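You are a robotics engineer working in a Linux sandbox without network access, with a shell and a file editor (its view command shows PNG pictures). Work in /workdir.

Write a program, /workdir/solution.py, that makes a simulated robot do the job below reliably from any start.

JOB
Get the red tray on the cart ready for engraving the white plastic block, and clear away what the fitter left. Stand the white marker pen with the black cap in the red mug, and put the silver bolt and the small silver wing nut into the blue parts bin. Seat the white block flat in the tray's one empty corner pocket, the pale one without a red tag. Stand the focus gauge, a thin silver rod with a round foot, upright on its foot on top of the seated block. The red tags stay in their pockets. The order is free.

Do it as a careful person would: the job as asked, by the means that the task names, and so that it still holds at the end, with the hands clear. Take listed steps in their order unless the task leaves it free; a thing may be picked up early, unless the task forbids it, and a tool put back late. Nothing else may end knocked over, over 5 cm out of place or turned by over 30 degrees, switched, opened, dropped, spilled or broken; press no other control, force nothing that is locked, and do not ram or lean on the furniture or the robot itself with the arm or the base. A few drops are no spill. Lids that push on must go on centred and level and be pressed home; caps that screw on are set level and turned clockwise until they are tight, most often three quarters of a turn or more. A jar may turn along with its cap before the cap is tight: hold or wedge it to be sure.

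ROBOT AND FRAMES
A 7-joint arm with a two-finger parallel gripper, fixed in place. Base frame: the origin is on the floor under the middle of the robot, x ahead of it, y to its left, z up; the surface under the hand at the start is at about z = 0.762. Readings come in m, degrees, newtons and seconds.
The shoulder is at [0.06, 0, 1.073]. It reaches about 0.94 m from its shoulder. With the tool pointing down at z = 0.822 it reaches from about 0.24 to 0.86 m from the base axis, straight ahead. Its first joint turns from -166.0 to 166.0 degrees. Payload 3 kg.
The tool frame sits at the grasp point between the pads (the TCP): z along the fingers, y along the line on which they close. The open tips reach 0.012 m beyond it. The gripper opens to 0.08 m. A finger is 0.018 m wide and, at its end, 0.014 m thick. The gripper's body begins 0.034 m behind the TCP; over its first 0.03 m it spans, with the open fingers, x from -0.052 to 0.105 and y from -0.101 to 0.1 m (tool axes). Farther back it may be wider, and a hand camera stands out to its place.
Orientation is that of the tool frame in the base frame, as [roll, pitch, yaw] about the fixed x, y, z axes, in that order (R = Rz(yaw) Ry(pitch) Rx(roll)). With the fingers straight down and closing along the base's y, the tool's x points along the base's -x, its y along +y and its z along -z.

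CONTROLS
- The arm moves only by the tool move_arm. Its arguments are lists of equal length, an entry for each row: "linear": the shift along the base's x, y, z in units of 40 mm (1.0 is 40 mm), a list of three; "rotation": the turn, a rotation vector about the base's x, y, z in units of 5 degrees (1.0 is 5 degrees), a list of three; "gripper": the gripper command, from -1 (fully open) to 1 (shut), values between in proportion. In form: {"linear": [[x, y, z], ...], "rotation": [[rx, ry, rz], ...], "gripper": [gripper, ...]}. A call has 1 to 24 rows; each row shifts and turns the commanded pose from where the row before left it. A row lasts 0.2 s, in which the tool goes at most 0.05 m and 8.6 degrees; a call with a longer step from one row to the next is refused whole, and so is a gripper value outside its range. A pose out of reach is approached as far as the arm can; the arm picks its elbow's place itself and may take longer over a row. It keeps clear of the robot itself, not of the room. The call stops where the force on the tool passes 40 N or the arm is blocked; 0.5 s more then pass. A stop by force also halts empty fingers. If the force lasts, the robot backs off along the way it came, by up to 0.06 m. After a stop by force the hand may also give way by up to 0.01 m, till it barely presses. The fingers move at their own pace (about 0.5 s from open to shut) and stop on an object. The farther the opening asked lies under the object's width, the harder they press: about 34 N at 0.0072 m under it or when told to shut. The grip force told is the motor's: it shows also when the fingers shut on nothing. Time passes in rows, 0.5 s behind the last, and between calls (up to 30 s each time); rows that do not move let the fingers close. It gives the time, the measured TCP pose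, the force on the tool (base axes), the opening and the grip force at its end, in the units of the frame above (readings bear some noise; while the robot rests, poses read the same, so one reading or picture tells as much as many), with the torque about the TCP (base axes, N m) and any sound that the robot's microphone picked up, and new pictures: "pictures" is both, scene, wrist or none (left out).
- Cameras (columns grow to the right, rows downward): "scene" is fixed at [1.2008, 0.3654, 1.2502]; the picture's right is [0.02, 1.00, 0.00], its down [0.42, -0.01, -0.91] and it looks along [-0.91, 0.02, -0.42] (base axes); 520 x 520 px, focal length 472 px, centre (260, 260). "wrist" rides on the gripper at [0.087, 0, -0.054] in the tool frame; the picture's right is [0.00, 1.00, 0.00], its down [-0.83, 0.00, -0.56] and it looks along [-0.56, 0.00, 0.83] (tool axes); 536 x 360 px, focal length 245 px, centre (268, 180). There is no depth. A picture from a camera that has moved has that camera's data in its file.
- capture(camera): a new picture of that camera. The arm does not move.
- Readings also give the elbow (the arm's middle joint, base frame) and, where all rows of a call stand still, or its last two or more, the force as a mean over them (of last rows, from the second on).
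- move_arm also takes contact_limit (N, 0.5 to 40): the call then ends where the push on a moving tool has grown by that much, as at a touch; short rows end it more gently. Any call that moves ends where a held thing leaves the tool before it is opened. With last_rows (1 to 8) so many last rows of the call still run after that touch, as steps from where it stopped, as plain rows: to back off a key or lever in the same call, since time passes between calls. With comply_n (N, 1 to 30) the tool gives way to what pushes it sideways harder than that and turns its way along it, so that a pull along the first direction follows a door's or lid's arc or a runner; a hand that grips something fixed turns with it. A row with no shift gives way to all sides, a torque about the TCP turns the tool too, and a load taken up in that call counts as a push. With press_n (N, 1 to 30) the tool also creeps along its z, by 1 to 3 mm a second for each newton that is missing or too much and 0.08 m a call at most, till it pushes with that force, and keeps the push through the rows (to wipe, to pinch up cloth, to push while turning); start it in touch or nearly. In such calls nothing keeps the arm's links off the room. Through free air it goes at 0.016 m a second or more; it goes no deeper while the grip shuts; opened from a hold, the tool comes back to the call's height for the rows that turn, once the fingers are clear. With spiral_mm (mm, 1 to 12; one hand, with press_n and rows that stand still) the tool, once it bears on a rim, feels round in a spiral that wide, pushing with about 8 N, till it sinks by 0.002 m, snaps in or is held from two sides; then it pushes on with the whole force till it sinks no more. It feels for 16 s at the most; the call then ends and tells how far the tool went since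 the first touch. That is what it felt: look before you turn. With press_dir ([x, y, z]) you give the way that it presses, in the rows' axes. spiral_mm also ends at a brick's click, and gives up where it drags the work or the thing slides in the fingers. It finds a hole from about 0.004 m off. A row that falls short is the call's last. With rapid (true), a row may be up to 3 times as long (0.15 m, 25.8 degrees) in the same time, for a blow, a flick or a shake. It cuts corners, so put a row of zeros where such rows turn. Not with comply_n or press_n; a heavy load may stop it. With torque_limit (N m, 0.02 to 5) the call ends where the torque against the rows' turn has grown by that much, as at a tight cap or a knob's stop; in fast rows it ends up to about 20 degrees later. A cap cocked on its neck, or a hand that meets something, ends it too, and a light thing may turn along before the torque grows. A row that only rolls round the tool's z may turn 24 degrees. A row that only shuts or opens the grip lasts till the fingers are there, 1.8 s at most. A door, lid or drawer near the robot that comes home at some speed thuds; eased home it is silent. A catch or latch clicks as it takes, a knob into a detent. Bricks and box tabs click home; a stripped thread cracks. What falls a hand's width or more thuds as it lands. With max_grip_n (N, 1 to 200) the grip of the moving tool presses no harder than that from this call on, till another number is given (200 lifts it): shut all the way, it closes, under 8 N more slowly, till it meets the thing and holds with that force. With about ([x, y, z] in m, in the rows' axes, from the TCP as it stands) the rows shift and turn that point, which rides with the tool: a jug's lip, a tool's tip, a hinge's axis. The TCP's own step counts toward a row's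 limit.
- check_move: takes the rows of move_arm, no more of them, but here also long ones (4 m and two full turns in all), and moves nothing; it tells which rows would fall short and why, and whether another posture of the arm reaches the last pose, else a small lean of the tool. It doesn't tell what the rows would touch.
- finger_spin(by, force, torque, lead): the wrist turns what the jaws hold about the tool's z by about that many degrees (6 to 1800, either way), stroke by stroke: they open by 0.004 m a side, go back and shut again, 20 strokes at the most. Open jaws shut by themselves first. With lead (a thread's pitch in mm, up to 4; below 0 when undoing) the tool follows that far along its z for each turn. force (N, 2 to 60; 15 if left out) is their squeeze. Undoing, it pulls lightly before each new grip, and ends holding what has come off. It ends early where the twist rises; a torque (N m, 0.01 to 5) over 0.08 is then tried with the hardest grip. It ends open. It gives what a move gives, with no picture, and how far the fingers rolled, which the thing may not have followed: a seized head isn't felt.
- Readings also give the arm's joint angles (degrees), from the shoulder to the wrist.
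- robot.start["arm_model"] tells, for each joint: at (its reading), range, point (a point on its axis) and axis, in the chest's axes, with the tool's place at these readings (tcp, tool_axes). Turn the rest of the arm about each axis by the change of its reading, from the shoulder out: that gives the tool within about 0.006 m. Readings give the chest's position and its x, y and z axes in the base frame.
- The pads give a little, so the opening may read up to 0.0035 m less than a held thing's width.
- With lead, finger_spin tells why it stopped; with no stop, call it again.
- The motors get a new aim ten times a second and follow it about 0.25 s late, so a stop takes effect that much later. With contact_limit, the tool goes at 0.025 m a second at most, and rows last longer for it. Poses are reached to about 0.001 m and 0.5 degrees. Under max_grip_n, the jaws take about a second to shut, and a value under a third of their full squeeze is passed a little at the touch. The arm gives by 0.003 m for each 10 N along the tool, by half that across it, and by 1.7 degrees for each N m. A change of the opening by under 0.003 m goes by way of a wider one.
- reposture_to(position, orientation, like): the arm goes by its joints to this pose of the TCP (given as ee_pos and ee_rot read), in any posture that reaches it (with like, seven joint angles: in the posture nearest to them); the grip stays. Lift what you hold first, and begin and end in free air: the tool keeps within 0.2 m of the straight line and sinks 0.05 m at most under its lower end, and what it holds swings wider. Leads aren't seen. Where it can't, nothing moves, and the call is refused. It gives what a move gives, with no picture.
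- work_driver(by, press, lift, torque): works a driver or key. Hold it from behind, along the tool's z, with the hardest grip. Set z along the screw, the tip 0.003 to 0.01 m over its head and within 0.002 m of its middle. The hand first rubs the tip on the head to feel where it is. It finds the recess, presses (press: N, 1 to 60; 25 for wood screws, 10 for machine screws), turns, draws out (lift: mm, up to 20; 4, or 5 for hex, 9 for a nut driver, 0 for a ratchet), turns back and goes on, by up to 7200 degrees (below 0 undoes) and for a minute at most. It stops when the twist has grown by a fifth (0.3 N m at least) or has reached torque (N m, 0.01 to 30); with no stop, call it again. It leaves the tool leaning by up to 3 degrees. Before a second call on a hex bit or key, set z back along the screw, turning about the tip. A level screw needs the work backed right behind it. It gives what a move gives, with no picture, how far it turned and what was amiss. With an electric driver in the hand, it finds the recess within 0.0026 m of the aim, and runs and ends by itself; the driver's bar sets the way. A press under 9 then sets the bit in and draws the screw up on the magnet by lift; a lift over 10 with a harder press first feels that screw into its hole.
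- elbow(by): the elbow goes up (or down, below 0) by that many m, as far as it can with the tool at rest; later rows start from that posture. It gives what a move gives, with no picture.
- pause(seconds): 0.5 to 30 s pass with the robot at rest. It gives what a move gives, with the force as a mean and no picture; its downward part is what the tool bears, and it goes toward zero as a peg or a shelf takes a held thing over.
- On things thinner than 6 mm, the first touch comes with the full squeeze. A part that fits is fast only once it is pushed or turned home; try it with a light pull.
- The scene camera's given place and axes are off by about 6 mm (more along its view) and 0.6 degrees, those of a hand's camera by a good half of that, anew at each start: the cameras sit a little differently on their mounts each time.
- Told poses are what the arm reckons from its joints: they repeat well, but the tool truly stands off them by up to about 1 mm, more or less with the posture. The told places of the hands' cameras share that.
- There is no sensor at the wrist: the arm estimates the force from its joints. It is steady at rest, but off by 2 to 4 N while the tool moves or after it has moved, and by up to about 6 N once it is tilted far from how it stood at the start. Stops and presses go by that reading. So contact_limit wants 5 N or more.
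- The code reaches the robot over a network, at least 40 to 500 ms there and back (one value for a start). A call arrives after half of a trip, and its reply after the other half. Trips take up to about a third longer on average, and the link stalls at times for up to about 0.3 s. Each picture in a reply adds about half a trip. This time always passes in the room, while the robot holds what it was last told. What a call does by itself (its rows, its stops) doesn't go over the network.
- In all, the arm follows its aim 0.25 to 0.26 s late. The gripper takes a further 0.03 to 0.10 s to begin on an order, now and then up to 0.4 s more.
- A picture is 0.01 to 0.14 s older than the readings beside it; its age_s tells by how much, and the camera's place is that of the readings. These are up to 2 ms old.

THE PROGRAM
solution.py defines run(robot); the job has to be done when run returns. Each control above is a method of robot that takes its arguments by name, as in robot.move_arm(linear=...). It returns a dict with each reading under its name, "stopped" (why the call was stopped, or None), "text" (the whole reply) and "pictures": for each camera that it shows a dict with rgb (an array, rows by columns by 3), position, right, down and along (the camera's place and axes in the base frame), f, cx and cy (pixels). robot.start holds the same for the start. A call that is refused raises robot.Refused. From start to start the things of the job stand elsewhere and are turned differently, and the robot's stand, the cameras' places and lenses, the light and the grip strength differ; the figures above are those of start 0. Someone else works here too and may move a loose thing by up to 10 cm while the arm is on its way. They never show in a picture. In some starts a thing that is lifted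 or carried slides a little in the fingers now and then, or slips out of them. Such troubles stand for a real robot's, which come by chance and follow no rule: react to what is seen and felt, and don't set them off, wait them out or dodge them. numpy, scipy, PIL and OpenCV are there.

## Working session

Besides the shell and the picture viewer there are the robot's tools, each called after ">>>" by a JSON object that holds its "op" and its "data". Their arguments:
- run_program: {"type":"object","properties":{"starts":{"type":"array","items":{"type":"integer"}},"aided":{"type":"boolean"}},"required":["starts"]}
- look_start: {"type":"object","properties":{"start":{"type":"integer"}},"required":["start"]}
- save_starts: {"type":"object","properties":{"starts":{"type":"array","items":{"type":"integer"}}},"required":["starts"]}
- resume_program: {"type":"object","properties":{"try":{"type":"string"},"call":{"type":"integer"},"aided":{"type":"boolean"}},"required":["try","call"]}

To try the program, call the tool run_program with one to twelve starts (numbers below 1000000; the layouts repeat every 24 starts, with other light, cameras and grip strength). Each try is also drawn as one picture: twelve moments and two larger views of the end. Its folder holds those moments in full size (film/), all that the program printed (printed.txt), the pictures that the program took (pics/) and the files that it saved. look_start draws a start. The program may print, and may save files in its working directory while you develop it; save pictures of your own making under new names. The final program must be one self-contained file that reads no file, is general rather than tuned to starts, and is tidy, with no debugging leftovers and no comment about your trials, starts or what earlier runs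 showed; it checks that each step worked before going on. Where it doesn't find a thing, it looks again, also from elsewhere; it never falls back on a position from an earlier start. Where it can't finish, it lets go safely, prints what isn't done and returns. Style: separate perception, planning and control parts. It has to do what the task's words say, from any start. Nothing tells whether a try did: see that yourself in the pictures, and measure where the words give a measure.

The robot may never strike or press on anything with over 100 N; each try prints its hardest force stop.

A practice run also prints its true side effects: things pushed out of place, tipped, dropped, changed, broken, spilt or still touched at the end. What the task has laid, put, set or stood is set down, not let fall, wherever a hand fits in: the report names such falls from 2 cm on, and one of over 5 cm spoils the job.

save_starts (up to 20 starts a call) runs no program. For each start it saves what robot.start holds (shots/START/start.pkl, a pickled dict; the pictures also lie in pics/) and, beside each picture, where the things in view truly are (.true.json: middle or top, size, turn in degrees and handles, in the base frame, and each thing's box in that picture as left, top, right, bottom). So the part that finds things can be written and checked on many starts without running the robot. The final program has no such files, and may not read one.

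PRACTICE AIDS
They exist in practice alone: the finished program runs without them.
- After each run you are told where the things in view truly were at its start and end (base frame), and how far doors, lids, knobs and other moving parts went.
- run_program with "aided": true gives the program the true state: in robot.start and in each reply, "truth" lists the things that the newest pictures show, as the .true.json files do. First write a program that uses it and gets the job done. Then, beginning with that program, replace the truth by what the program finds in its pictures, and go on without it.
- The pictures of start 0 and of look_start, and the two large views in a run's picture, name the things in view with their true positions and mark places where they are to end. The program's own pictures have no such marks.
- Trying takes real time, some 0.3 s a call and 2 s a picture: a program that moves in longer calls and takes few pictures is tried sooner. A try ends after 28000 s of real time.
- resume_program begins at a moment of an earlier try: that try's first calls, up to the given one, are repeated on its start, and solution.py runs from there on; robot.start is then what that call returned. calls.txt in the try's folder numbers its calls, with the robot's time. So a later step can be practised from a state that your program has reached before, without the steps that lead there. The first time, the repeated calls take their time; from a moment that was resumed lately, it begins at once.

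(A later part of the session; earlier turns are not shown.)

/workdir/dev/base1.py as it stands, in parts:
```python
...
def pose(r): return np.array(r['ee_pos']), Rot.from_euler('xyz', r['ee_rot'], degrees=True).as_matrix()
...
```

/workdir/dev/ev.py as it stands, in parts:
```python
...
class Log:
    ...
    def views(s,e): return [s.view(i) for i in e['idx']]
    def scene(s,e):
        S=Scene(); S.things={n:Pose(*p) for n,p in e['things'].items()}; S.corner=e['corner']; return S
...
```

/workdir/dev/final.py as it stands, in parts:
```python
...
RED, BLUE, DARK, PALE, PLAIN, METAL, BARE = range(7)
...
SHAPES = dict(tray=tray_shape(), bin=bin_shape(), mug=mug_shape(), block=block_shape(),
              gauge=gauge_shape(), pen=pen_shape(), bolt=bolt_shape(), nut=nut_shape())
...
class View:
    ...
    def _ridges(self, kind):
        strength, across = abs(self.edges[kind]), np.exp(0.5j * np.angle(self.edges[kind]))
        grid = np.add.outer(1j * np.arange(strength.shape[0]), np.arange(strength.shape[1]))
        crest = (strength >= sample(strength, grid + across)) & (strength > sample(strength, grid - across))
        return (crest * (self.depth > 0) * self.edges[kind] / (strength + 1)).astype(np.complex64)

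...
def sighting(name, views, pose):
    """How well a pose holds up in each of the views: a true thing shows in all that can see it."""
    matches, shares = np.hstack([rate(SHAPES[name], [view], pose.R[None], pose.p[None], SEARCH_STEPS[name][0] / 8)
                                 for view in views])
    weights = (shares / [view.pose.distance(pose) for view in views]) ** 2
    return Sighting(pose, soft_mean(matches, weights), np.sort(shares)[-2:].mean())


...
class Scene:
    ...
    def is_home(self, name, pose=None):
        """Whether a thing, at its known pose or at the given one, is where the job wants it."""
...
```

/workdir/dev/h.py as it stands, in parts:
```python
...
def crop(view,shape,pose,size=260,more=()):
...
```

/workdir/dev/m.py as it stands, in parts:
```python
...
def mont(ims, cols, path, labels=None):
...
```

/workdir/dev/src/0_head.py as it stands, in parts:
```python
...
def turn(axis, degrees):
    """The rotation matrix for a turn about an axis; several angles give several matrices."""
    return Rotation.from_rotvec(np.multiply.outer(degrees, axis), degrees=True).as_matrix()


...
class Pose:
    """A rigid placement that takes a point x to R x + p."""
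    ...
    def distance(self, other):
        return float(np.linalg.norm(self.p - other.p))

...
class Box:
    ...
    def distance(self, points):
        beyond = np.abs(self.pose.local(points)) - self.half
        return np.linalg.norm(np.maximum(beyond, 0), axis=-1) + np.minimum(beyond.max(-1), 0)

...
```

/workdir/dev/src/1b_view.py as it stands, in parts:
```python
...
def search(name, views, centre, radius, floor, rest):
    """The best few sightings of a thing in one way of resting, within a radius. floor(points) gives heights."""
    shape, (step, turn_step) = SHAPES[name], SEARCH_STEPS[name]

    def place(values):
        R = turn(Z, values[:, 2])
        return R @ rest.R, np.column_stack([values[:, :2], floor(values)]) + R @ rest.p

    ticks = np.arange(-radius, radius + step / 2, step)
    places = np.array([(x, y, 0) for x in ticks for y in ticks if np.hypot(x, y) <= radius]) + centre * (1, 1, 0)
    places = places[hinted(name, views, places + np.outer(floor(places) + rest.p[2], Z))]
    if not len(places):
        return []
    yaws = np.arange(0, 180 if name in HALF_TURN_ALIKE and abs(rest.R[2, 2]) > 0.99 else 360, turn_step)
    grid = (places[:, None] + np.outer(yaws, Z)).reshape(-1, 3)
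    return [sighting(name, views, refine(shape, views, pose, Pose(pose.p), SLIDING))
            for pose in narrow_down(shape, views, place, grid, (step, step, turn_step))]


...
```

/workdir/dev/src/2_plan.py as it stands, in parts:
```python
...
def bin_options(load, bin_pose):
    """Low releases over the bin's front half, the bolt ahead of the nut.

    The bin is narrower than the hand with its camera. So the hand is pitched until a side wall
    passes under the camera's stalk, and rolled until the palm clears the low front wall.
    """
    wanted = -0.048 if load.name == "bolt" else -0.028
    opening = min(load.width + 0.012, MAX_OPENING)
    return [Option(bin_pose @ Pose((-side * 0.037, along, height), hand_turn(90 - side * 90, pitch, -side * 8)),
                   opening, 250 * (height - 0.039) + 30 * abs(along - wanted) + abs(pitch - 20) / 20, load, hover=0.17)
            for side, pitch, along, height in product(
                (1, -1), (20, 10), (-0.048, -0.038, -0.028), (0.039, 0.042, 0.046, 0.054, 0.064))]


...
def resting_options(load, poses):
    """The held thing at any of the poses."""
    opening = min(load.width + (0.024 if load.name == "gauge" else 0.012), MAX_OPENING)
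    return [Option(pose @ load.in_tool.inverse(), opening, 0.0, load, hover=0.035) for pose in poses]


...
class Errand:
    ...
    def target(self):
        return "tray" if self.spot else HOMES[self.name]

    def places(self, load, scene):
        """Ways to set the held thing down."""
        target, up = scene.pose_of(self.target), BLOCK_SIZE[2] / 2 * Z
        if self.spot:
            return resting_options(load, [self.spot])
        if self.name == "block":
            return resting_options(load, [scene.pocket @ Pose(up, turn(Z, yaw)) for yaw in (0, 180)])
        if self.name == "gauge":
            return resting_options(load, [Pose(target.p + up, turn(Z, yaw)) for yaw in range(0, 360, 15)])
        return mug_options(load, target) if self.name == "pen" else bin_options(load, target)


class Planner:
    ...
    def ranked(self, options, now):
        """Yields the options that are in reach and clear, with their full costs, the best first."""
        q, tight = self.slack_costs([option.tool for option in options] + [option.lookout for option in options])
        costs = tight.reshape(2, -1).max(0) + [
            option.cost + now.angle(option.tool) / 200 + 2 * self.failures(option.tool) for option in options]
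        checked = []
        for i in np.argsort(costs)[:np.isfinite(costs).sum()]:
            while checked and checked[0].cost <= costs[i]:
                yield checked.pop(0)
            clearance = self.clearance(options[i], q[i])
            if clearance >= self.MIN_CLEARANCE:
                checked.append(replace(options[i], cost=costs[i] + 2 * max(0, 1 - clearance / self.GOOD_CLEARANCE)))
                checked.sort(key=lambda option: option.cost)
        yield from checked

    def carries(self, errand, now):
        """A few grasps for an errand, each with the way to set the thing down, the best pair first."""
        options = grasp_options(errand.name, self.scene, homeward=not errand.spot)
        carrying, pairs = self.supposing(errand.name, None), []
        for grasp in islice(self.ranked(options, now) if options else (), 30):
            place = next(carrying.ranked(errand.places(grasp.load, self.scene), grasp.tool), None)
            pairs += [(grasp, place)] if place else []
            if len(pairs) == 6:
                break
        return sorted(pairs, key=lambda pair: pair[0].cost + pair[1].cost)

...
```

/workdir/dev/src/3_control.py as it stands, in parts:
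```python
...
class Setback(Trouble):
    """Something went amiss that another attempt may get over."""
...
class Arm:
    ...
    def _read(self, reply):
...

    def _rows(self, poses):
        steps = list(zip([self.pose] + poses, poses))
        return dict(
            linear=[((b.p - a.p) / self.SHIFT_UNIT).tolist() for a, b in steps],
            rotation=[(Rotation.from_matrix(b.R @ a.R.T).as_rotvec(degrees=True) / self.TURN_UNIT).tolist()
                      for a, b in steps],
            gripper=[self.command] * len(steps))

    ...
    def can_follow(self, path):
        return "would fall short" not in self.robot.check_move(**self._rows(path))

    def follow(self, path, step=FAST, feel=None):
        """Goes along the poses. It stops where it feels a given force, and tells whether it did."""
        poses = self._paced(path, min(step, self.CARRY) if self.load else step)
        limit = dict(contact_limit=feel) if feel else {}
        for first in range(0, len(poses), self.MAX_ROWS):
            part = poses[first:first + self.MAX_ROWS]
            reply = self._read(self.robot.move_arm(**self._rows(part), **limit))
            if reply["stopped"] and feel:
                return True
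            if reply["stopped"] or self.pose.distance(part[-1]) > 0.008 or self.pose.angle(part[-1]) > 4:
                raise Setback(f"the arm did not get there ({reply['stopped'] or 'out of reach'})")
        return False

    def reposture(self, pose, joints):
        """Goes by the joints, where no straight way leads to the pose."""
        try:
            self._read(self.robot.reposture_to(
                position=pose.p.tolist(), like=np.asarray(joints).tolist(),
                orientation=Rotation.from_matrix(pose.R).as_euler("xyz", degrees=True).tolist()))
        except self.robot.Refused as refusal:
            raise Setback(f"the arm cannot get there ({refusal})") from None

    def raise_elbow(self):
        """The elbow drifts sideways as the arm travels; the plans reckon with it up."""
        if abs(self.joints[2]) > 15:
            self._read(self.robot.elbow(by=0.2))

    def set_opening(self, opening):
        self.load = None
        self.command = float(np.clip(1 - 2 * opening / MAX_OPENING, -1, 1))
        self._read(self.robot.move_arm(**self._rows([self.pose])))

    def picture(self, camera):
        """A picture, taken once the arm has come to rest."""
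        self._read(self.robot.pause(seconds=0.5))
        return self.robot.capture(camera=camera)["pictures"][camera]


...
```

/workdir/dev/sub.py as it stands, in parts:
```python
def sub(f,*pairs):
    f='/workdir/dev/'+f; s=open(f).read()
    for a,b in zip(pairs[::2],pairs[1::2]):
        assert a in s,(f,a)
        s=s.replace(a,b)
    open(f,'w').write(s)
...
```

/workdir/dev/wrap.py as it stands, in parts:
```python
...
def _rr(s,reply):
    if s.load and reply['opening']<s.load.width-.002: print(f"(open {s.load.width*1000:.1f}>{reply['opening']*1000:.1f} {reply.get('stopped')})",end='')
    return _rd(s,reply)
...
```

```bash
cd /workdir/dev; export OMP_NUM_THREADS=1 OPENBLAS_NUM_THREADS=1; grep -o "PICK [a-z]* [^P]*!!MOVED [a-z]* [0-9]*mm" ../runs/*/printed.txt | sed 's/<[^>]*>//g' | cut -c9-170 | tail -20; python - <<'EOF'
from sub import *
sub('src/2_plan.py','(0.039, 0.042, 0.046, 0.054, 0.064)','(0.039, 0.042, 0.046, 0.051, 0.056)',
'''            return resting_options(load, [Pose(target.p + up, turn(Z, yaw)) for yaw in range(0, 360, 15)])
''','''            yaws = range(0, 360, 15) if scene.is_home("block") else ()
            return resting_options(load, [Pose(target.p + up, turn(Z, yaw)) for yaw in yaws])
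''',
'''the best first."""
        q, tight''','''the best first."""
        if not options:
            return
        q, tight''',
'self.ranked(options, now) if options else ()','self.ranked(options, now)')
sub('src/1b_view.py','    if not len(places):\n        return []','    if not views or not len(places):\n        return []')
f='src/3_control.py'
sub(f,'''    def _rows(self, poses):''','''    def _ask(self, control, **arguments):
        try:
            return getattr(self.robot, control)(**arguments)
        except self.robot.Refused as refusal:
            raise Setback(f"the robot refused {control}: {refusal}") from None

    def _act(self, control, **arguments):
        return self._read(self._ask(control, **arguments))

    def _rows(self, poses):''',
'self.robot.check_move(**self._rows(path))','self._ask("check_move", **self._rows(path))',
'self._read(self.robot.move_arm(**self._rows(part), **limit))','self._act("move_arm", **self._rows(part), **limit)',
'''        try:
            self._read(self.robot.reposture_to(
                position=pose.p.tolist(), like=np.asarray(joints).tolist(),
                orientation=Rotation.from_matrix(pose.R).as_euler("xyz", degrees=True).tolist()))
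        except self.robot.Refused as refusal:
            raise Setback(f"the arm cannot get there ({refusal})") from None
''','''        self._act("reposture_to", position=pose.p.tolist(), like=joints.tolist(),
                  orientation=Rotation.from_matrix(pose.R).as_euler("xyz", degrees=True).tolist())
''',
'self._read(self.robot.elbow(by=0.2))','self._act("elbow", by=0.2)',
'self._read(self.robot.move_arm(**self._rows([self.pose])))','self._act("move_arm", **self._rows([self.pose]))',
'self._read(self.robot.pause(seconds=0.5))','self._act("pause", seconds=0.5)',
'self.robot.capture(camera=camera)','self._ask("capture", camera=camera)')
sub('wrap.py',"""{reply.get('stopped')})",end='')""","""{(reply.get('stopped') or '')[8:17]})",end='')""")
EOF
sh build.sh
```

```text
016_start70/printed.txt:PICK block w44 p0 !!MOVED block 82mm
ok 1800
```

>>> {"op": "run_program", "data": {"starts": [24,49,50,51,52,53,54,55,56,57,58,60], "aided": true}}

```text
start 24: the program ran to its end; ended at 758 s after 445 calls; force stops 0; side effects: none; picture: runs/017_start24/film.png
truly, at the start (base frame, m): marker pen middle [0.367, 0.562, 0.778], turned -45.0 degrees; red mug middle [0.016, 0.56, 0.811], turned 24.0 degrees; bolt middle [0.621, 0.566, 0.778], turned -45.0 degrees; parts bin middle [0.446, 0.1, 0.824], turned 34.0 degrees; wing nut middle [0.486, 0.705, 0.779], turned -45.0 degrees; white plastic block middle [0.361, 0.298, 0.769], turned 43.0 degrees; red tray corner pocket top [0.54, 0.445, 0.766], turned -41.0 degrees; focus gauge middle [0.213, 0.308, 0.798], turned -21.0 degrees
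truly, at the end (base frame, m): marker pen middle [-0.01, 0.561, 0.832], turned -46.0 degrees; red mug middle [0.016, 0.56, 0.811], turned 24.0 degrees; parts bin middle [0.446, 0.1, 0.824], turned 34.0 degrees; white plastic block middle [0.541, 0.445, 0.773], turned 139.0 degrees; red tray corner pocket top [0.54, 0.445, 0.766], turned -41.0 degrees; focus gauge middle [0.541, 0.445, 0.817], turned -15.0 degrees; red tag blank middle [0.576, 0.486, 0.768], turned -41.0 degrees; red tag blank middle [0.478, 0.5, 0.768], turned -41.0 degrees; red tag blank middle [0.514, 0.541, 0.768], turned -41.0 degrees; red tag blank middle [0.627, 0.544, 0.768], turned -41.0 degrees; red tag blank middle [0.565, 0.599, 0.768], turned -41.0 degrees; red tray middle [0.509, 0.597, 0.765], turned -41.0 degrees; red tag blank middle [0.664, 0.585, 0.768], turned -41.0 degrees; red tag blank middle [0.416, 0.554, 0.768], turned -41.0 degrees; red tag blank middle [0.452, 0.595, 0.768], turned -41.0 degrees; red tag blank middle [0.602, 0.64, 0.768], turned -41.0 degrees
pocket [ 0.1 -1.1  0.2] <bin 0.76 e1><mug 0.40 e2><block 0.74 e1><pen 0.64 e2><gauge 0.50 e1><bolt 0.36 e2><nut 0.35 e1>
PICK bolt w9 p10 g8.6 <bolt 0.42 e4>
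PICK nut w37 p-10 g36.9 <nut 0.27 e1 t50>
PICK pen w18 p33 g16.0 (hand pen d0.0 a0.0 e1>1)<pen 0.56 e3 t89>
PICK block w72 p0 g71.4 (open 71.4>0.0 in row 15)the block slipped out of the fingers
<block 0.74 e1><gauge 0.52 e1>
PICK block w44 p0 g43.3 (hand block d3.2 a0.0 e4>1)<block 0.82 e2>
PICK gauge w7 p0 g7.6 (hand gauge d2.3 a0.0 e1>3)<gauge 0.38 e1>All done.
pics 71 cpu 60 MB 348

start 49: the program ran to its end; ended at 573 s after 485 calls; force stops 0; side effects: none; picture: runs/017_start49/film.png
truly, at the start (base frame, m): marker pen middle [0.332, 0.597, 0.778], turned -45.0 degrees; red mug middle [0.081, 0.668, 0.811], turned 41.0 degrees; bolt middle [0.586, 0.601, 0.778], turned -45.0 degrees; parts bin middle [0.556, 0.185, 0.824], turned 87.0 degrees; wing nut middle [0.451, 0.74, 0.779], turned -45.0 degrees; white plastic block middle [0.221, 0.345, 0.769], turned -50.0 degrees; red tray corner pocket top [0.504, 0.48, 0.766], turned -42.0 degrees; focus gauge middle [0.414, 0.397, 0.798], turned 124.0 degrees; red tag blank middle [0.443, 0.535, 0.768], turned -42.0 degrees; red tag blank middle [0.381, 0.589, 0.768], turned -42.0 degrees
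truly, at the end (base frame, m): marker pen middle [0.055, 0.65, 0.833], turned -150.0 degrees; red mug middle [0.081, 0.668, 0.811], turned 41.0 degrees; parts bin middle [0.556, 0.185, 0.824], turned 87.0 degrees; white plastic block middle [0.505, 0.478, 0.773], turned -41.0 degrees; red tray corner pocket top [0.505, 0.48, 0.766], turned -41.0 degrees; focus gauge middle [0.505, 0.478, 0.817], turned 120.0 degrees; red tag blank middle [0.443, 0.535, 0.768], turned -41.0 degrees; red tag blank middle [0.479, 0.576, 0.768], turned -41.0 degrees; red tag blank middle [0.541, 0.521, 0.768], turned -41.0 degrees; red tag blank middle [0.381, 0.589, 0.768], turned -41.0 degrees; red tag blank middle [0.417, 0.631, 0.768], turned -41.0 degrees; red tray middle [0.474, 0.632, 0.765], turned -41.0 degrees; red tag blank middle [0.53, 0.634, 0.768], turned -42.0 degrees; red tag blank middle [0.592, 0.579, 0.768], turned -42.0 degrees; red tag blank middle [0.468, 0.688, 0.768], turned -41.0 degrees; red tag blank middle [0.319, 0.644, 0.768], turned -41.0 degrees
pocket [ 0.1 -1.   0.1] <bin 0.73 e2><mug 0.37 e1><block 0.69 e1><pen 0.67 e1><gauge 0.55 e1><bolt 0.36 e1><nut 0.36 e1>
PICK bolt w9 p10 g8.7 (open 8.7>0.0 in row 10)the bolt slipped out of the fingers
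<gauge 0.50 e0><bolt 0.46 e4>
PICK bolt w9 p25 g8.4 <bolt 0.42 e3 t8>
PICK nut w37 p-18 g36.6 <nut 0.48 e1>
PICK pen w18 p33 g19.5 (hand pen d0.0 a0.0 e1>1)<pen 0.50 e5 t90>
PICK block w44 p18 !!MOVED block 85mm!![doubt block e85]the block may have been moved
<block 0.71 e1><block 0.74 e1>
PICK block w44 p18 g43.4 (hand block d5.0 a0.0 e5>2)<block 0.78 e1>
PICK gauge w7 p0 g7.7 (hand gauge d3.4 a0.0 e1>3)<gauge 0.45 e1>All done.
pics 79 cpu 67 MB 345

start 50: the program ran to its end; ended at 629 s after 504 calls; force stops 0; side effects: none; picture: runs/017_start50/film.png
truly, at the start (base frame, m): marker pen middle [0.332, 0.597, 0.778], turned -45.0 degrees; red mug middle [0.128, 0.637, 0.811], turned -137.0 degrees; bolt middle [0.586, 0.601, 0.778], turned -45.0 degrees; parts bin middle [0.67, 0.133, 0.824], turned 34.0 degrees; wing nut middle [0.451, 0.74, 0.779], turned -45.0 degrees; white plastic block middle [0.363, 0.456, 0.769], turned -9.0 degrees; red tray corner pocket top [0.504, 0.48, 0.766], turned -42.0 degrees; focus gauge middle [0.328, 0.386, 0.798], turned 74.0 degrees
truly, at the end (base frame, m): marker pen middle [0.15, 0.642, 0.831], turned -32.0 degrees; red mug middle [0.128, 0.637, 0.811], turned -137.0 degrees; bolt middle [0.684, 0.065, 0.772], turned 51.0 degrees; parts bin middle [0.67, 0.133, 0.824], turned 34.0 degrees; wing nut middle [0.672, 0.092, 0.776], turned -78.0 degrees; white plastic block middle [0.505, 0.48, 0.773], turned -41.0 degrees; red tray corner pocket top [0.504, 0.48, 0.766], turned -41.0 degrees; focus gauge middle [0.505, 0.48, 0.817], turned 76.0 degrees; red tag blank middle [0.541, 0.521, 0.768], turned -41.0 degrees; red tag blank middle [0.443, 0.535, 0.768], turned -41.0 degrees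; red tag blank middle [0.479, 0.576, 0.768], turned -41.0 degrees; red tag blank middle [0.592, 0.579, 0.768], turned -41.0 degrees; red tag blank middle [0.53, 0.634, 0.768], turned -41.0 degrees; red tray middle [0.474, 0.632, 0.765], turned -41.0 degrees; red tag blank middle [0.628, 0.62, 0.768], turned -41.0 degrees; red tag blank middle [0.381, 0.589, 0.768], turned -41.0 degrees
pocket [ 0.3 -0.4  0.1] <bin 0.72 e2><mug 0.32 e1><block 0.72 e1><pen 0.64 e1><gauge 0.49 e0><bolt 0.44 e1><nut 0.26 e1>
PICK bolt w9 p10 g8.4 <bolt 0.26 e3>
PICK nut w37 p-18 g36.3 (open 36.3>0.0 in row 16)the nut slipped out of the fingers
<gauge 0.46 e1><nut 0.37 e2 t111><nut 0.35 e2 t111>
PICK nut w37 p10 g0.0 the fingers missed the nut
<nut 0.36 e2 t111><nut 0.42 e2 t111>
PICK nut w37 p0 g36.5 <nut 0.33 e1>
PICK pen w18 p-25 g19.2 (hand pen d2.4 a3.0 e1>3)<pen 0.46 e3 t90>
PICK block w44 p18 g43.1 (hand block d0.0 a0.0 e1>1)<block 0.73 e1>
PICK gauge w7 p0 g7.4 (hand gauge d0.0 a0.0 e1>1)<gauge 0.37 e0>All done.
pics 82 cpu 73 MB 348

start 51: the program ran to its end; ended at 549 s after 390 calls; force stops 0; side effects: none; picture: runs/017_start51/film.png
truly, at the start (base frame, m): marker pen middle [0.367, 0.562, 0.778], turned -45.0 degrees; red mug middle [0.23, 0.334, 0.811], turned -129.0 degrees; bolt middle [0.621, 0.566, 0.778], turned -45.0 degrees; parts bin middle [0.559, 0.095, 0.824], turned -38.0 degrees; wing nut middle [0.486, 0.705, 0.779], turned -45.0 degrees; white plastic block middle [0.504, 0.286, 0.769], turned -46.0 degrees; red tray corner pocket top [0.54, 0.445, 0.766], turned -42.0 degrees; focus gauge middle [0.347, 0.214, 0.798], turned -133.0 degrees
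truly, at the end (base frame, m): marker pen middle [0.233, 0.339, 0.833], turned -119.0 degrees; red mug middle [0.23, 0.334, 0.811], turned -129.0 degrees; parts bin middle [0.559, 0.095, 0.824], turned -38.0 degrees; white plastic block middle [0.54, 0.445, 0.773], turned -42.0 degrees; red tray corner pocket top [0.54, 0.445, 0.766], turned -41.0 degrees; focus gauge middle [0.542, 0.446, 0.817], turned -135.0 degrees; red tag blank middle [0.478, 0.499, 0.768], turned -41.0 degrees; red tag blank middle [0.576, 0.486, 0.768], turned -41.0 degrees; red tag blank middle [0.515, 0.541, 0.768], turned -41.0 degrees; red tag blank middle [0.627, 0.544, 0.768], turned -42.0 degrees; red tag blank middle [0.416, 0.554, 0.768], turned -41.0 degrees; red tray middle [0.509, 0.597, 0.765], turned -41.0 degrees; red tag blank middle [0.566, 0.598, 0.768], turned -41.0 degrees; red tag blank middle [0.453, 0.595, 0.768], turned -41.0 degrees; red tag blank middle [0.664, 0.585, 0.768], turned -42.0 degrees; red tag blank middle [0.504, 0.653, 0.768], turned -41.0 degrees
pocket [-0.6 -0.2  0. ] <bin 0.74 e1><mug 0.34 e1><block 0.67 e1><pen 0.68 e1><gauge 0.56 e1><bolt 0.39 e1><nut 0.32 e1>
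PICK bolt w9 p10 g8.8 <bolt 0.43 e1>
PICK nut w37 p10 g36.4 <nut 0.35 e1 t90>
PICK pen w18 p33 g19.6 (hand pen d0.0 a0.0 e1>1)<pen 0.61 e4 t90>
PICK block w44 p0 g43.4 (hand block d0.0 a0.0 e1>1)<block 0.81 e1>
PICK gauge w7 p0 g7.7 (hand gauge d0.0 a0.0 e1>1)<gauge 0.48 e1>All done.
pics 63 cpu 56 MB 347

start 52: the program ran to its end; ended at 492 s after 395 calls; force stops 0; side effects: none; picture: runs/017_start52/film.png
truly, at the start (base frame, m): marker pen middle [0.607, 0.137, 0.778], turned -90.0 degrees; red mug middle [0.466, 0.255, 0.811], turned -8.0 degrees; bolt middle [0.789, -0.039, 0.778], turned -90.0 degrees; parts bin middle [0.42, -0.48, 0.824], turned 108.0 degrees; wing nut middle [0.792, 0.155, 0.779], turned -90.0 degrees; white plastic block middle [0.526, 0.027, 0.769], turned -1.0 degrees; red tray corner pocket top [0.646, -0.067, 0.766], turned -87.0 degrees; focus gauge middle [0.327, -0.136, 0.798], turned 107.0 degrees
truly, at the end (base frame, m): marker pen middle [0.437, 0.253, 0.833], turned -149.0 degrees; red mug middle [0.466, 0.255, 0.811], turned -8.0 degrees; parts bin middle [0.42, -0.48, 0.824], turned 108.0 degrees; white plastic block middle [0.647, -0.068, 0.773], turned -86.0 degrees; red tray corner pocket top [0.646, -0.067, 0.766], turned -87.0 degrees; focus gauge middle [0.647, -0.07, 0.817], turned 105.0 degrees; red tag blank middle [0.701, -0.064, 0.768], turned -87.0 degrees; red tag blank middle [0.641, 0.015, 0.768], turned -87.0 degrees; red tag blank middle [0.696, 0.018, 0.768], turned -87.0 degrees; red tag blank middle [0.778, -0.059, 0.768], turned -87.0 degrees; red tray middle [0.732, 0.062, 0.765], turned -87.0 degrees; red tag blank middle [0.773, 0.023, 0.768], turned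 -87.0 degrees; red tag blank middle [0.636, 0.097, 0.768], turned -87.0 degrees; red tag blank middle [0.691, 0.101, 0.768], turned -87.0 degrees; red tag blank middle [0.833, -0.056, 0.768], turned -87.0 degrees; red tag blank middle [0.768, 0.105, 0.768], turned -87.0 degrees
pocket [-0.1 -1.3  0.2] <bin 0.60 e1><mug 0.37 e2><block 0.74 e1><pen 0.66 e2><gauge 0.46 e1><bolt 0.43 e1><nut 0.39 e2>
PICK bolt w9 p10 g8.7 <bolt 0.33 e1>
PICK nut w37 p0 g36.5 <nut 0.34 e1 t90>
PICK pen w18 p33 g19.4 (hand pen d0.0 a0.0 e1>1)<pen 0.57 e5 t90>
PICK block w44 p0 g43.5 (hand block d0.0 a0.0 e0>0)<block 0.77 e1>
PICK gauge w7 p-18 g7.8 (hand gauge d3.0 a0.0 e2>3)<gauge 0.31 e0>All done.
pics 63 cpu 56 MB 351

start 53: the program ran to its end; ended at 579 s after 422 calls; force stops 0; side effects: none; picture: runs/017_start53/film.png
truly, at the start (base frame, m): marker pen middle [0.367, 0.562, 0.778], turned -45.0 degrees; red mug middle [0.231, 0.378, 0.811], turned -37.0 degrees; bolt middle [0.621, 0.566, 0.778], turned -45.0 degrees; parts bin middle [0.564, 0.043, 0.824], turned 74.0 degrees; wing nut middle [0.486, 0.705, 0.779], turned -45.0 degrees; white plastic block middle [0.488, 0.243, 0.769], turned 148.0 degrees; red tray corner pocket top [0.54, 0.445, 0.766], turned -42.0 degrees; focus gauge middle [0.356, 0.401, 0.798], turned -130.0 degrees
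truly, at the end (base frame, m): marker pen middle [0.203, 0.398, 0.834], turned -41.0 degrees; red mug middle [0.231, 0.378, 0.811], turned -37.0 degrees; parts bin middle [0.564, 0.043, 0.824], turned 74.0 degrees; white plastic block middle [0.54, 0.445, 0.773], turned 139.0 degrees; red tray corner pocket top [0.54, 0.445, 0.766], turned -41.0 degrees; focus gauge middle [0.541, 0.443, 0.817], turned -135.0 degrees; red tag blank middle [0.478, 0.499, 0.768], turned -41.0 degrees; red tag blank middle [0.576, 0.486, 0.768], turned -41.0 degrees; red tag blank middle [0.515, 0.541, 0.768], turned -41.0 degrees; red tag blank middle [0.627, 0.544, 0.768], turned -42.0 degrees; red tag blank middle [0.416, 0.554, 0.768], turned -41.0 degrees; red tray middle [0.509, 0.597, 0.765], turned -41.0 degrees; red tag blank middle [0.566, 0.598, 0.768], turned -41.0 degrees; red tag blank middle [0.453, 0.595, 0.768], turned -41.0 degrees; red tag blank middle [0.664, 0.585, 0.768], turned -41.0 degrees; red tag blank middle [0.504, 0.653, 0.768], turned -41.0 degrees
pocket [-0.1 -1.2  0.1] <bin 0.70 e2><mug 0.38 e1><block 0.67 e1><pen 0.66 e2><gauge 0.50 e1><bolt 0.35 e1><nut 0.37 e1>
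PICK bolt w9 p10 g8.5 <bolt 0.36 e3 t7>
PICK nut w37 p10 g36.6 <nut 0.37 e1>
PICK pen w18 p33 g15.8 (hand pen d2.4 a2.9 e2>2)<pen 0.45 e4 t90>
PICK block w44 p-10 !!MOVED block 96mm!![doubt block e95]the block may have been moved
<block 0.71 e1><block 0.75 e1>
PICK block w44 p0 g43.4 (hand block d0.0 a0.0 e1>1)<block 0.77 e1>
PICK gauge w7 p0 g7.7 (hand gauge d0.0 a0.0 e1>1)<gauge 0.43 e0>All done.
pics 71 cpu 59 MB 350

start 54: the program ran to its end; ended at 502 s after 388 calls; force stops 0; side effects: none; picture: runs/017_start54/film.png
truly, at the start (base frame, m): marker pen middle [0.657, 0.087, 0.778], turned -90.0 degrees; red mug middle [0.382, 0.265, 0.811], turned 159.0 degrees; bolt middle [0.839, -0.089, 0.778], turned -90.0 degrees; parts bin middle [0.391, -0.392, 0.824], turned 162.0 degrees; wing nut middle [0.842, 0.105, 0.779], turned -90.0 degrees; white plastic block middle [0.478, -0.207, 0.769], turned -86.0 degrees; red tray corner pocket top [0.696, -0.117, 0.766], turned -87.0 degrees; focus gauge middle [0.323, 0.027, 0.798], turned 27.0 degrees; red tag blank middle [0.691, -0.035, 0.768], turned -87.0 degrees; red tag blank middle [0.686, 0.047, 0.768], turned -87.0 degrees
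truly, at the end (base frame, m): marker pen middle [0.399, 0.27, 0.832], turned -90.0 degrees; red mug middle [0.382, 0.265, 0.811], turned 159.0 degrees; parts bin middle [0.391, -0.392, 0.824], turned 162.0 degrees; white plastic block middle [0.697, -0.117, 0.773], turned -86.0 degrees; red tray corner pocket top [0.696, -0.117, 0.766], turned -87.0 degrees; focus gauge middle [0.698, -0.117, 0.817], turned 30.0 degrees; red tag blank middle [0.751, -0.114, 0.768], turned -87.0 degrees; red tag blank middle [0.691, -0.035, 0.768], turned -87.0 degrees; red tag blank middle [0.746, -0.032, 0.768], turned -87.0 degrees; red tag blank middle [0.828, -0.109, 0.768], turned -87.0 degrees; red tag blank middle [0.823, -0.027, 0.768], turned -87.0 degrees; red tray middle [0.782, 0.012, 0.765], turned -87.0 degrees; red tag blank middle [0.883, -0.106, 0.768], turned -87.0 degrees; red tag blank middle [0.686, 0.047, 0.768], turned -87.0 degrees; red tag blank middle [0.741, 0.051, 0.768], turned -87.0 degrees; red tag blank middle [0.878, -0.024, 0.768], turned -87.0 degrees
pocket [-0.2 -1.5  0.2] <bin 0.67 e2><mug 0.34 e1><block 0.74 e1><pen 0.63 e2><gauge 0.36 e0><bolt 0.51 e1><nut 0.33 e1>
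PICK bolt w9 p10 g8.4 <bolt 0.26 e6>
PICK nut w37 p0 g36.6 <nut 0.21 e2 t69>
PICK pen w18 p33 g15.8 (hand pen d0.0 a0.0 e2>2)<pen 0.53 e2 t88>
PICK block w44 p0 g43.4 (hand block d0.0 a0.0 e1>1)<block 0.71 e1>
PICK gauge w7 p25 g7.4 (hand gauge d0.0 a0.0 e0>0)<gauge 0.36 e1>All done.
pics 63 cpu 54 MB 348

start 55: the program ran to its end; ended at 455 s after 388 calls; force stops 0; side effects: wing nut was let fall 2 cm into its place; picture: runs/017_start55/film.png
truly, at the start (base frame, m): marker pen middle [0.367, 0.562, 0.778], turned -45.0 degrees; red mug middle [0.058, 0.493, 0.811], turned -162.0 degrees; bolt middle [0.621, 0.566, 0.778], turned -45.0 degrees; parts bin middle [0.508, 0.173, 0.824], turned 127.0 degrees; wing nut middle [0.486, 0.705, 0.779], turned -45.0 degrees; white plastic block middle [0.36, 0.35, 0.769], turned -5.0 degrees; red tray corner pocket top [0.54, 0.445, 0.766], turned -42.0 degrees; focus gauge middle [0.303, 0.292, 0.798], turned 124.0 degrees
truly, at the end (base frame, m): marker pen middle [0.066, 0.506, 0.833], turned -45.0 degrees; red mug middle [0.058, 0.493, 0.811], turned -162.0 degrees; parts bin middle [0.508, 0.173, 0.824], turned 127.0 degrees; white plastic block middle [0.54, 0.445, 0.773], turned -41.0 degrees; red tray corner pocket top [0.54, 0.445, 0.766], turned -41.0 degrees; focus gauge middle [0.54, 0.444, 0.817], turned 120.0 degrees; red tag blank middle [0.576, 0.486, 0.768], turned -41.0 degrees; red tag blank middle [0.478, 0.499, 0.768], turned -41.0 degrees; red tag blank middle [0.515, 0.541, 0.768], turned -41.0 degrees; red tag blank middle [0.627, 0.544, 0.768], turned -41.0 degrees; red tray middle [0.509, 0.597, 0.765], turned -41.0 degrees; red tag blank middle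 [0.566, 0.598, 0.768], turned -41.0 degrees; red tag blank middle [0.416, 0.554, 0.768], turned -41.0 degrees; red tag blank middle [0.453, 0.595, 0.768], turned -41.0 degrees; red tag blank middle [0.664, 0.585, 0.768], turned -41.0 degrees; red tag blank middle [0.504, 0.653, 0.768], turned -41.0 degrees
pocket [-0.2 -1.4  0. ] <bin 0.62 e1><mug 0.39 e2><block 0.72 e1><pen 0.63 e2><gauge 0.52 e0><bolt 0.47 e2><nut 0.42 e2>
PICK bolt w9 p10 g8.4 <bolt 0.40 e3>
PICK nut w37 p10 g36.9 <nut 0.26 e1 t111>
PICK pen w18 p33 g15.9 (hand pen d0.0 a0.0 e2>2)<pen 0.55 e1 t92>
PICK block w44 p10 g43.5 (hand block d0.0 a0.0 e1>1)<block 0.77 e1>
PICK gauge w7 p0 g7.6 (hand gauge d0.0 a0.0 e1>1)<gauge 0.40 e1>All done.
pics 63 cpu 55 MB 348

start 56: the program ran to its end; ended at 545 s after 433 calls; force stops 0; side effects: none; picture: runs/017_start56/film.png
truly, at the start (base frame, m): marker pen middle [0.367, 0.562, 0.778], turned -45.0 degrees; red mug middle [0.082, 0.439, 0.811], turned -45.0 degrees; bolt middle [0.621, 0.566, 0.778], turned -45.0 degrees; parts bin middle [0.525, 0.036, 0.824], turned 66.0 degrees; wing nut middle [0.486, 0.705, 0.779], turned -45.0 degrees; white plastic block middle [0.429, 0.257, 0.769], turned 34.0 degrees; red tray corner pocket top [0.54, 0.445, 0.766], turned -42.0 degrees; focus gauge middle [0.227, 0.327, 0.798], turned -116.0 degrees
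truly, at the end (base frame, m): red mug middle [0.082, 0.439, 0.811], turned -45.0 degrees; parts bin middle [0.525, 0.036, 0.824], turned 66.0 degrees; white plastic block middle [0.542, 0.444, 0.773], turned -42.0 degrees; red tray corner pocket top [0.54, 0.445, 0.766], turned -41.0 degrees; focus gauge middle [0.542, 0.444, 0.817], turned -120.0 degrees; red tag blank middle [0.576, 0.486, 0.768], turned -41.0 degrees; red tag blank middle [0.627, 0.544, 0.768], turned -41.0 degrees; red tag blank middle [0.515, 0.541, 0.768], turned -41.0 degrees; red tag blank middle [0.478, 0.499, 0.768], turned -41.0 degrees; red tag blank middle [0.566, 0.598, 0.768], turned -41.0 degrees; red tag blank middle [0.664, 0.585, 0.768], turned -41.0 degrees; red tray middle [0.509, 0.597, 0.765], turned -41.0 degrees; red tag blank middle [0.602, 0.639, 0.768], turned -41.0 degrees; red tag blank middle [0.453, 0.595, 0.768], turned -41.0 degrees; red tag blank middle [0.416, 0.554, 0.768], turned -41.0 degrees; red tag blank middle [0.504, 0.653, 0.768], turned -41.0 degrees
pocket [ 0.6 -1.   0.2] <bin 0.70 e4><mug 0.40 e1><block 0.78 e1><pen 0.66 e2><gauge 0.48 e1><bolt 0.42 e2><nut 0.37 e2>
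PICK bolt w9 p10 g8.7 <bolt 0.28 e7>
PICK nut w37 p10 g36.3 <nut 0.21 e5 t72>
PICK pen w18 p33 g15.9 (hand pen d0.0 a0.0 e1>1)<pen 0.56 e2 t90>
PICK block w44 p18 g43.2 (open 43.2>0.0 in row 4:)the block slipped out of the fingers
<block 0.71 e1><gauge 0.45 e1>
PICK block w44 p10 g43.5 (hand block d6.3 a0.0 e7>0)<block 0.78 e1>
PICK gauge w7 p0 g7.5 (hand gauge d0.0 a0.0 e1>1)<gauge 0.38 e1>All done.
pics 71 cpu 60 MB 349

start 57: the program ran to its end; ended at 536 s after 386 calls; force stops 0; side effects: none; picture: runs/017_start57/film.png
truly, at the start (base frame, m): marker pen middle [0.527, -0.403, 0.778], turned -135.0 degrees; red mug middle [0.485, -0.083, 0.811], turned -42.0 degrees; bolt middle [0.531, -0.656, 0.778], turned -135.0 degrees; parts bin middle [0.094, -0.647, 0.824], turned 138.0 degrees; wing nut middle [0.67, -0.521, 0.779], turned -135.0 degrees; white plastic block middle [0.218, -0.513, 0.769], turned 110.0 degrees; red tray corner pocket top [0.41, -0.575, 0.766], turned -131.0 degrees; focus gauge middle [0.289, -0.278, 0.798], turned 102.0 degrees
truly, at the end (base frame, m): marker pen middle [0.459, -0.066, 0.833], turned 166.0 degrees; red mug middle [0.485, -0.083, 0.811], turned -42.0 degrees; parts bin middle [0.094, -0.647, 0.824], turned 138.0 degrees; white plastic block middle [0.41, -0.575, 0.773], turned 49.0 degrees; red tray corner pocket top [0.41, -0.575, 0.766], turned -131.0 degrees; focus gauge middle [0.41, -0.576, 0.817], turned 105.0 degrees; red tag blank middle [0.464, -0.513, 0.768], turned -131.0 degrees; red tag blank middle [0.451, -0.612, 0.768], turned -131.0 degrees; red tag blank middle [0.505, -0.55, 0.768], turned -131.0 degrees; red tag blank middle [0.508, -0.663, 0.768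], turned -131.0 degrees; red tag blank middle [0.519, -0.452, 0.768], turned -131.0 degrees; red tray middle [0.562, -0.544, 0.765], turned -131.0 degrees; red tag blank middle [0.563, -0.601, 0.768], turned -131.0 degrees; red tag blank middle [0.56, -0.488, 0.768], turned -131.0 degrees; red tag blank middle [0.55, -0.699, 0.768], turned -131.0 degrees; red tag blank middle [0.618, -0.539, 0.768], turned -131.0 degrees
pocket [-0.8  0.4  0.1] <bin 0.61 e4><mug 0.42 e1><block 0.78 e1><pen 0.65 e1><gauge 0.59 e1><bolt 0.40 e1><nut 0.34 e1>
PICK bolt w9 p-10 g8.4 <bolt 0.31 e5>
PICK nut w37 p-10 g36.4 <nut 0.51 e1>
PICK pen w18 p33 g19.3 (hand pen d0.0 a0.0 e0>0)<pen 0.52 e2 t89>
PICK block w72 p18 g71.1 (hand block d0.0 a0.0 e1>1)<block 0.80 e1>
PICK gauge w7 p0 g7.6 (hand gauge d3.4 a0.0 e1>4)<gauge 0.44 e1>All done.
pics 63 cpu 52 MB 350

start 58: the program ran to its end; ended at 571 s after 388 calls; force stops 0; side effects: none; picture: runs/017_start58/film.png
truly, at the start (base frame, m): marker pen middle [0.657, 0.138, 0.778], turned -90.0 degrees; red mug middle [0.396, 0.308, 0.811], turned 92.0 degrees; bolt middle [0.839, -0.039, 0.778], turned -90.0 degrees; parts bin middle [0.532, -0.322, 0.824], turned -176.0 degrees; wing nut middle [0.842, 0.155, 0.779], turned -90.0 degrees; white plastic block middle [0.507, 0.038, 0.769], turned -111.0 degrees; red tray corner pocket top [0.696, -0.067, 0.766], turned -87.0 degrees; focus gauge middle [0.436, 0.016, 0.798], turned -40.0 degrees
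truly, at the end (base frame, m): marker pen middle [0.395, 0.302, 0.832], turned -88.0 degrees; red mug middle [0.396, 0.308, 0.811], turned 92.0 degrees; parts bin middle [0.532, -0.322, 0.824], turned -176.0 degrees; white plastic block middle [0.696, -0.067, 0.773], turned -87.0 degrees; red tray corner pocket top [0.696, -0.067, 0.766], turned -86.0 degrees; focus gauge middle [0.696, -0.068, 0.817], turned -45.0 degrees; red tag blank middle [0.751, -0.064, 0.768], turned -86.0 degrees; red tag blank middle [0.691, 0.015, 0.768], turned -86.0 degrees; red tag blank middle [0.746, 0.018, 0.768], turned -86.0 degrees; red tag blank middle [0.828, -0.059, 0.768], turned -87.0 degrees; red tag blank middle [0.823, 0.023, 0.768], turned -86.0 degrees; red tray middle [0.782, 0.062, 0.765], turned -86.0 degrees; red tag blank middle [0.883, -0.056, 0.768], turned -86.0 degrees; red tag blank middle [0.686, 0.097, 0.768], turned -86.0 degrees; red tag blank middle [0.741, 0.101, 0.768], turned -86.0 degrees; red tag blank middle [0.878, 0.027, 0.768], turned -86.0 degrees
pocket [-0.3 -0.3  0.1] <bin 0.67 e3><mug 0.37 e1><block 0.69 e1><pen 0.56 e1><gauge 0.50 e0><bolt 0.43 e1><nut 0.31 e1>
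PICK bolt w9 p10 g8.6 <bolt 0.28 e4>
PICK nut w37 p0 g36.7 <nut 0.20 e1 t69>
PICK pen w18 p33 g16.1 (hand pen d2.3 a0.0 e1>2)<pen 0.52 e2 t90>
PICK block w44 p10 g43.6 (hand block d0.0 a0.0 e1>1)<block 0.76 e1>
PICK gauge w7 p0 g7.7 (hand gauge d0.0 a0.0 e1>1)<gauge 0.40 e1>All done.
pics 63 cpu 54 MB 350

start 60: the program ran to its end; ended at 622 s after 516 calls; force stops 0; side effects: none; picture: runs/017_start60/film.png
truly, at the start (base frame, m): marker pen middle [0.607, 0.087, 0.778], turned -90.0 degrees; red mug middle [0.313, 0.312, 0.811], turned 95.0 degrees; bolt middle [0.789, -0.089, 0.778], turned -90.0 degrees; parts bin middle [0.405, -0.325, 0.824], turned 16.0 degrees; wing nut middle [0.792, 0.105, 0.779], turned -90.0 degrees; white plastic block middle [0.623, -0.26, 0.769], turned 128.0 degrees; red tray corner pocket top [0.646, -0.117, 0.766], turned -87.0 degrees; focus gauge middle [0.41, 0.049, 0.798], turned -58.0 degrees
truly, at the end (base frame, m): marker pen middle [0.303, 0.285, 0.833], turned -137.0 degrees; red mug middle [0.313, 0.312, 0.811], turned 95.0 degrees; parts bin middle [0.405, -0.325, 0.824], turned 16.0 degrees; wing nut middle [0.36, -0.367, 0.771], turned -76.0 degrees; white plastic block middle [0.647, -0.117, 0.773], turned 94.0 degrees; red tray corner pocket top [0.646, -0.117, 0.766], turned -87.0 degrees; focus gauge middle [0.653, -0.118, 0.817], turned -42.0 degrees; red tag blank middle [0.641, -0.035, 0.768], turned -87.0 degrees; red tag blank middle [0.701, -0.114, 0.768], turned -87.0 degrees; red tag blank middle [0.696, -0.032, 0.768], turned -87.0 degrees; red tag blank middle [0.779, -0.109, 0.768], turned -86.0 degrees; red tray middle [0.732, 0.012, 0.765], turned -87.0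 degrees; red tag blank middle [0.636, 0.047, 0.768], turned -87.0 degrees; red tag blank middle [0.773, -0.027, 0.768], turned -87.0 degrees; red tag blank middle [0.691, 0.051, 0.768], turned -87.0 degrees; red tag blank middle [0.833, -0.106, 0.768], turned -87.0 degrees
pocket [ 0.4 -0.4 -0. ] <bin 0.71 e3><mug 0.35 e1><block 0.74 e1><pen 0.65 e2><gauge 0.49 e1><bolt 0.41 e1><nut 0.40 e1>
PICK bolt w9 p10 g8.3 (open 8.3>0.0 )the bolt slipped out of the fingers
<gauge 0.56 e1><bolt 0.48 e3><bolt 0.36 e2>
PICK nut w37 p0 g36.6 (open 36.6>0.0 in row 13)the nut slipped out of the fingers
<gauge 0.52 e1><nut 0.39 e1>
PICK nut w37 p0 g36.4 <nut 0.23 e2 t115>
PICK pen w18 p33 g19.0 (hand pen d0.0 a0.0 e1>1)<pen 0.60 e4 t90>
PICK block w44 p0 g43.2 (hand block d0.0 a0.0 e1>1)<block 0.76 e1>
PICK gauge w7 p0 g7.5 (open 7.5>0.0 in row 9:)the gauge slipped out of the fingers
<gauge 0.42 e2 t98>
PICK gauge w11 p40 g10.9 (hand gauge d0.0 a0.0 e4>4)<gauge 0.36 e1>All done.
pics 81 cpu 69 MB 349
```

```bash
cd /workdir/dev; export OMP_NUM_THREADS=1 OPENBLAS_NUM_THREADS=1; python ev.py 017_start50; cat > t.py <<'EOF'
from ev import *
ims=[];lab=[]
for r,i in (('017_start50',7),('015_start33',7),('017_start58',7)):
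    L=Log(r); e=L.events[i]; P=Pose(*e['result'][0]); n='nut'
    for v in L.views(e):
        s=sighting(n,[v],P); a=crop(v,SHAPES[n],P,260)
        rr=abs(v._ridges('metal')); v.rgb=np.dstack([v.colours[...,METAL]*.7,rr*255,(v.depth<.3)*120]).astype('u1'); b=crop(v,SHAPES[n],P,260)
        ims.append(np.hstack([a,b])); lab.append(f"{r[-7:]} {e['result'][1]:.2f} v{s.match:.2f} d{v.pose.distance(P):.2f}")
mont(ims,3,'a.png',lab)
EOF
python t.py
```

```text
0:tray-tray 1:insp-bin 2:insp-mug 3:insp-block 4:insp-pen 5:insp-gauge 6:insp-bolt 7:insp-nut 16:insp-bolt 22:insp-gauge 23:insp-nut 24:insp-nut 30:insp-nut 31:insp-nut 40:insp-nut 46:hand-pen 50:insp-pen 56:hand-block 61:insp-block 66:hand-gauge 70:insp-gauge
```

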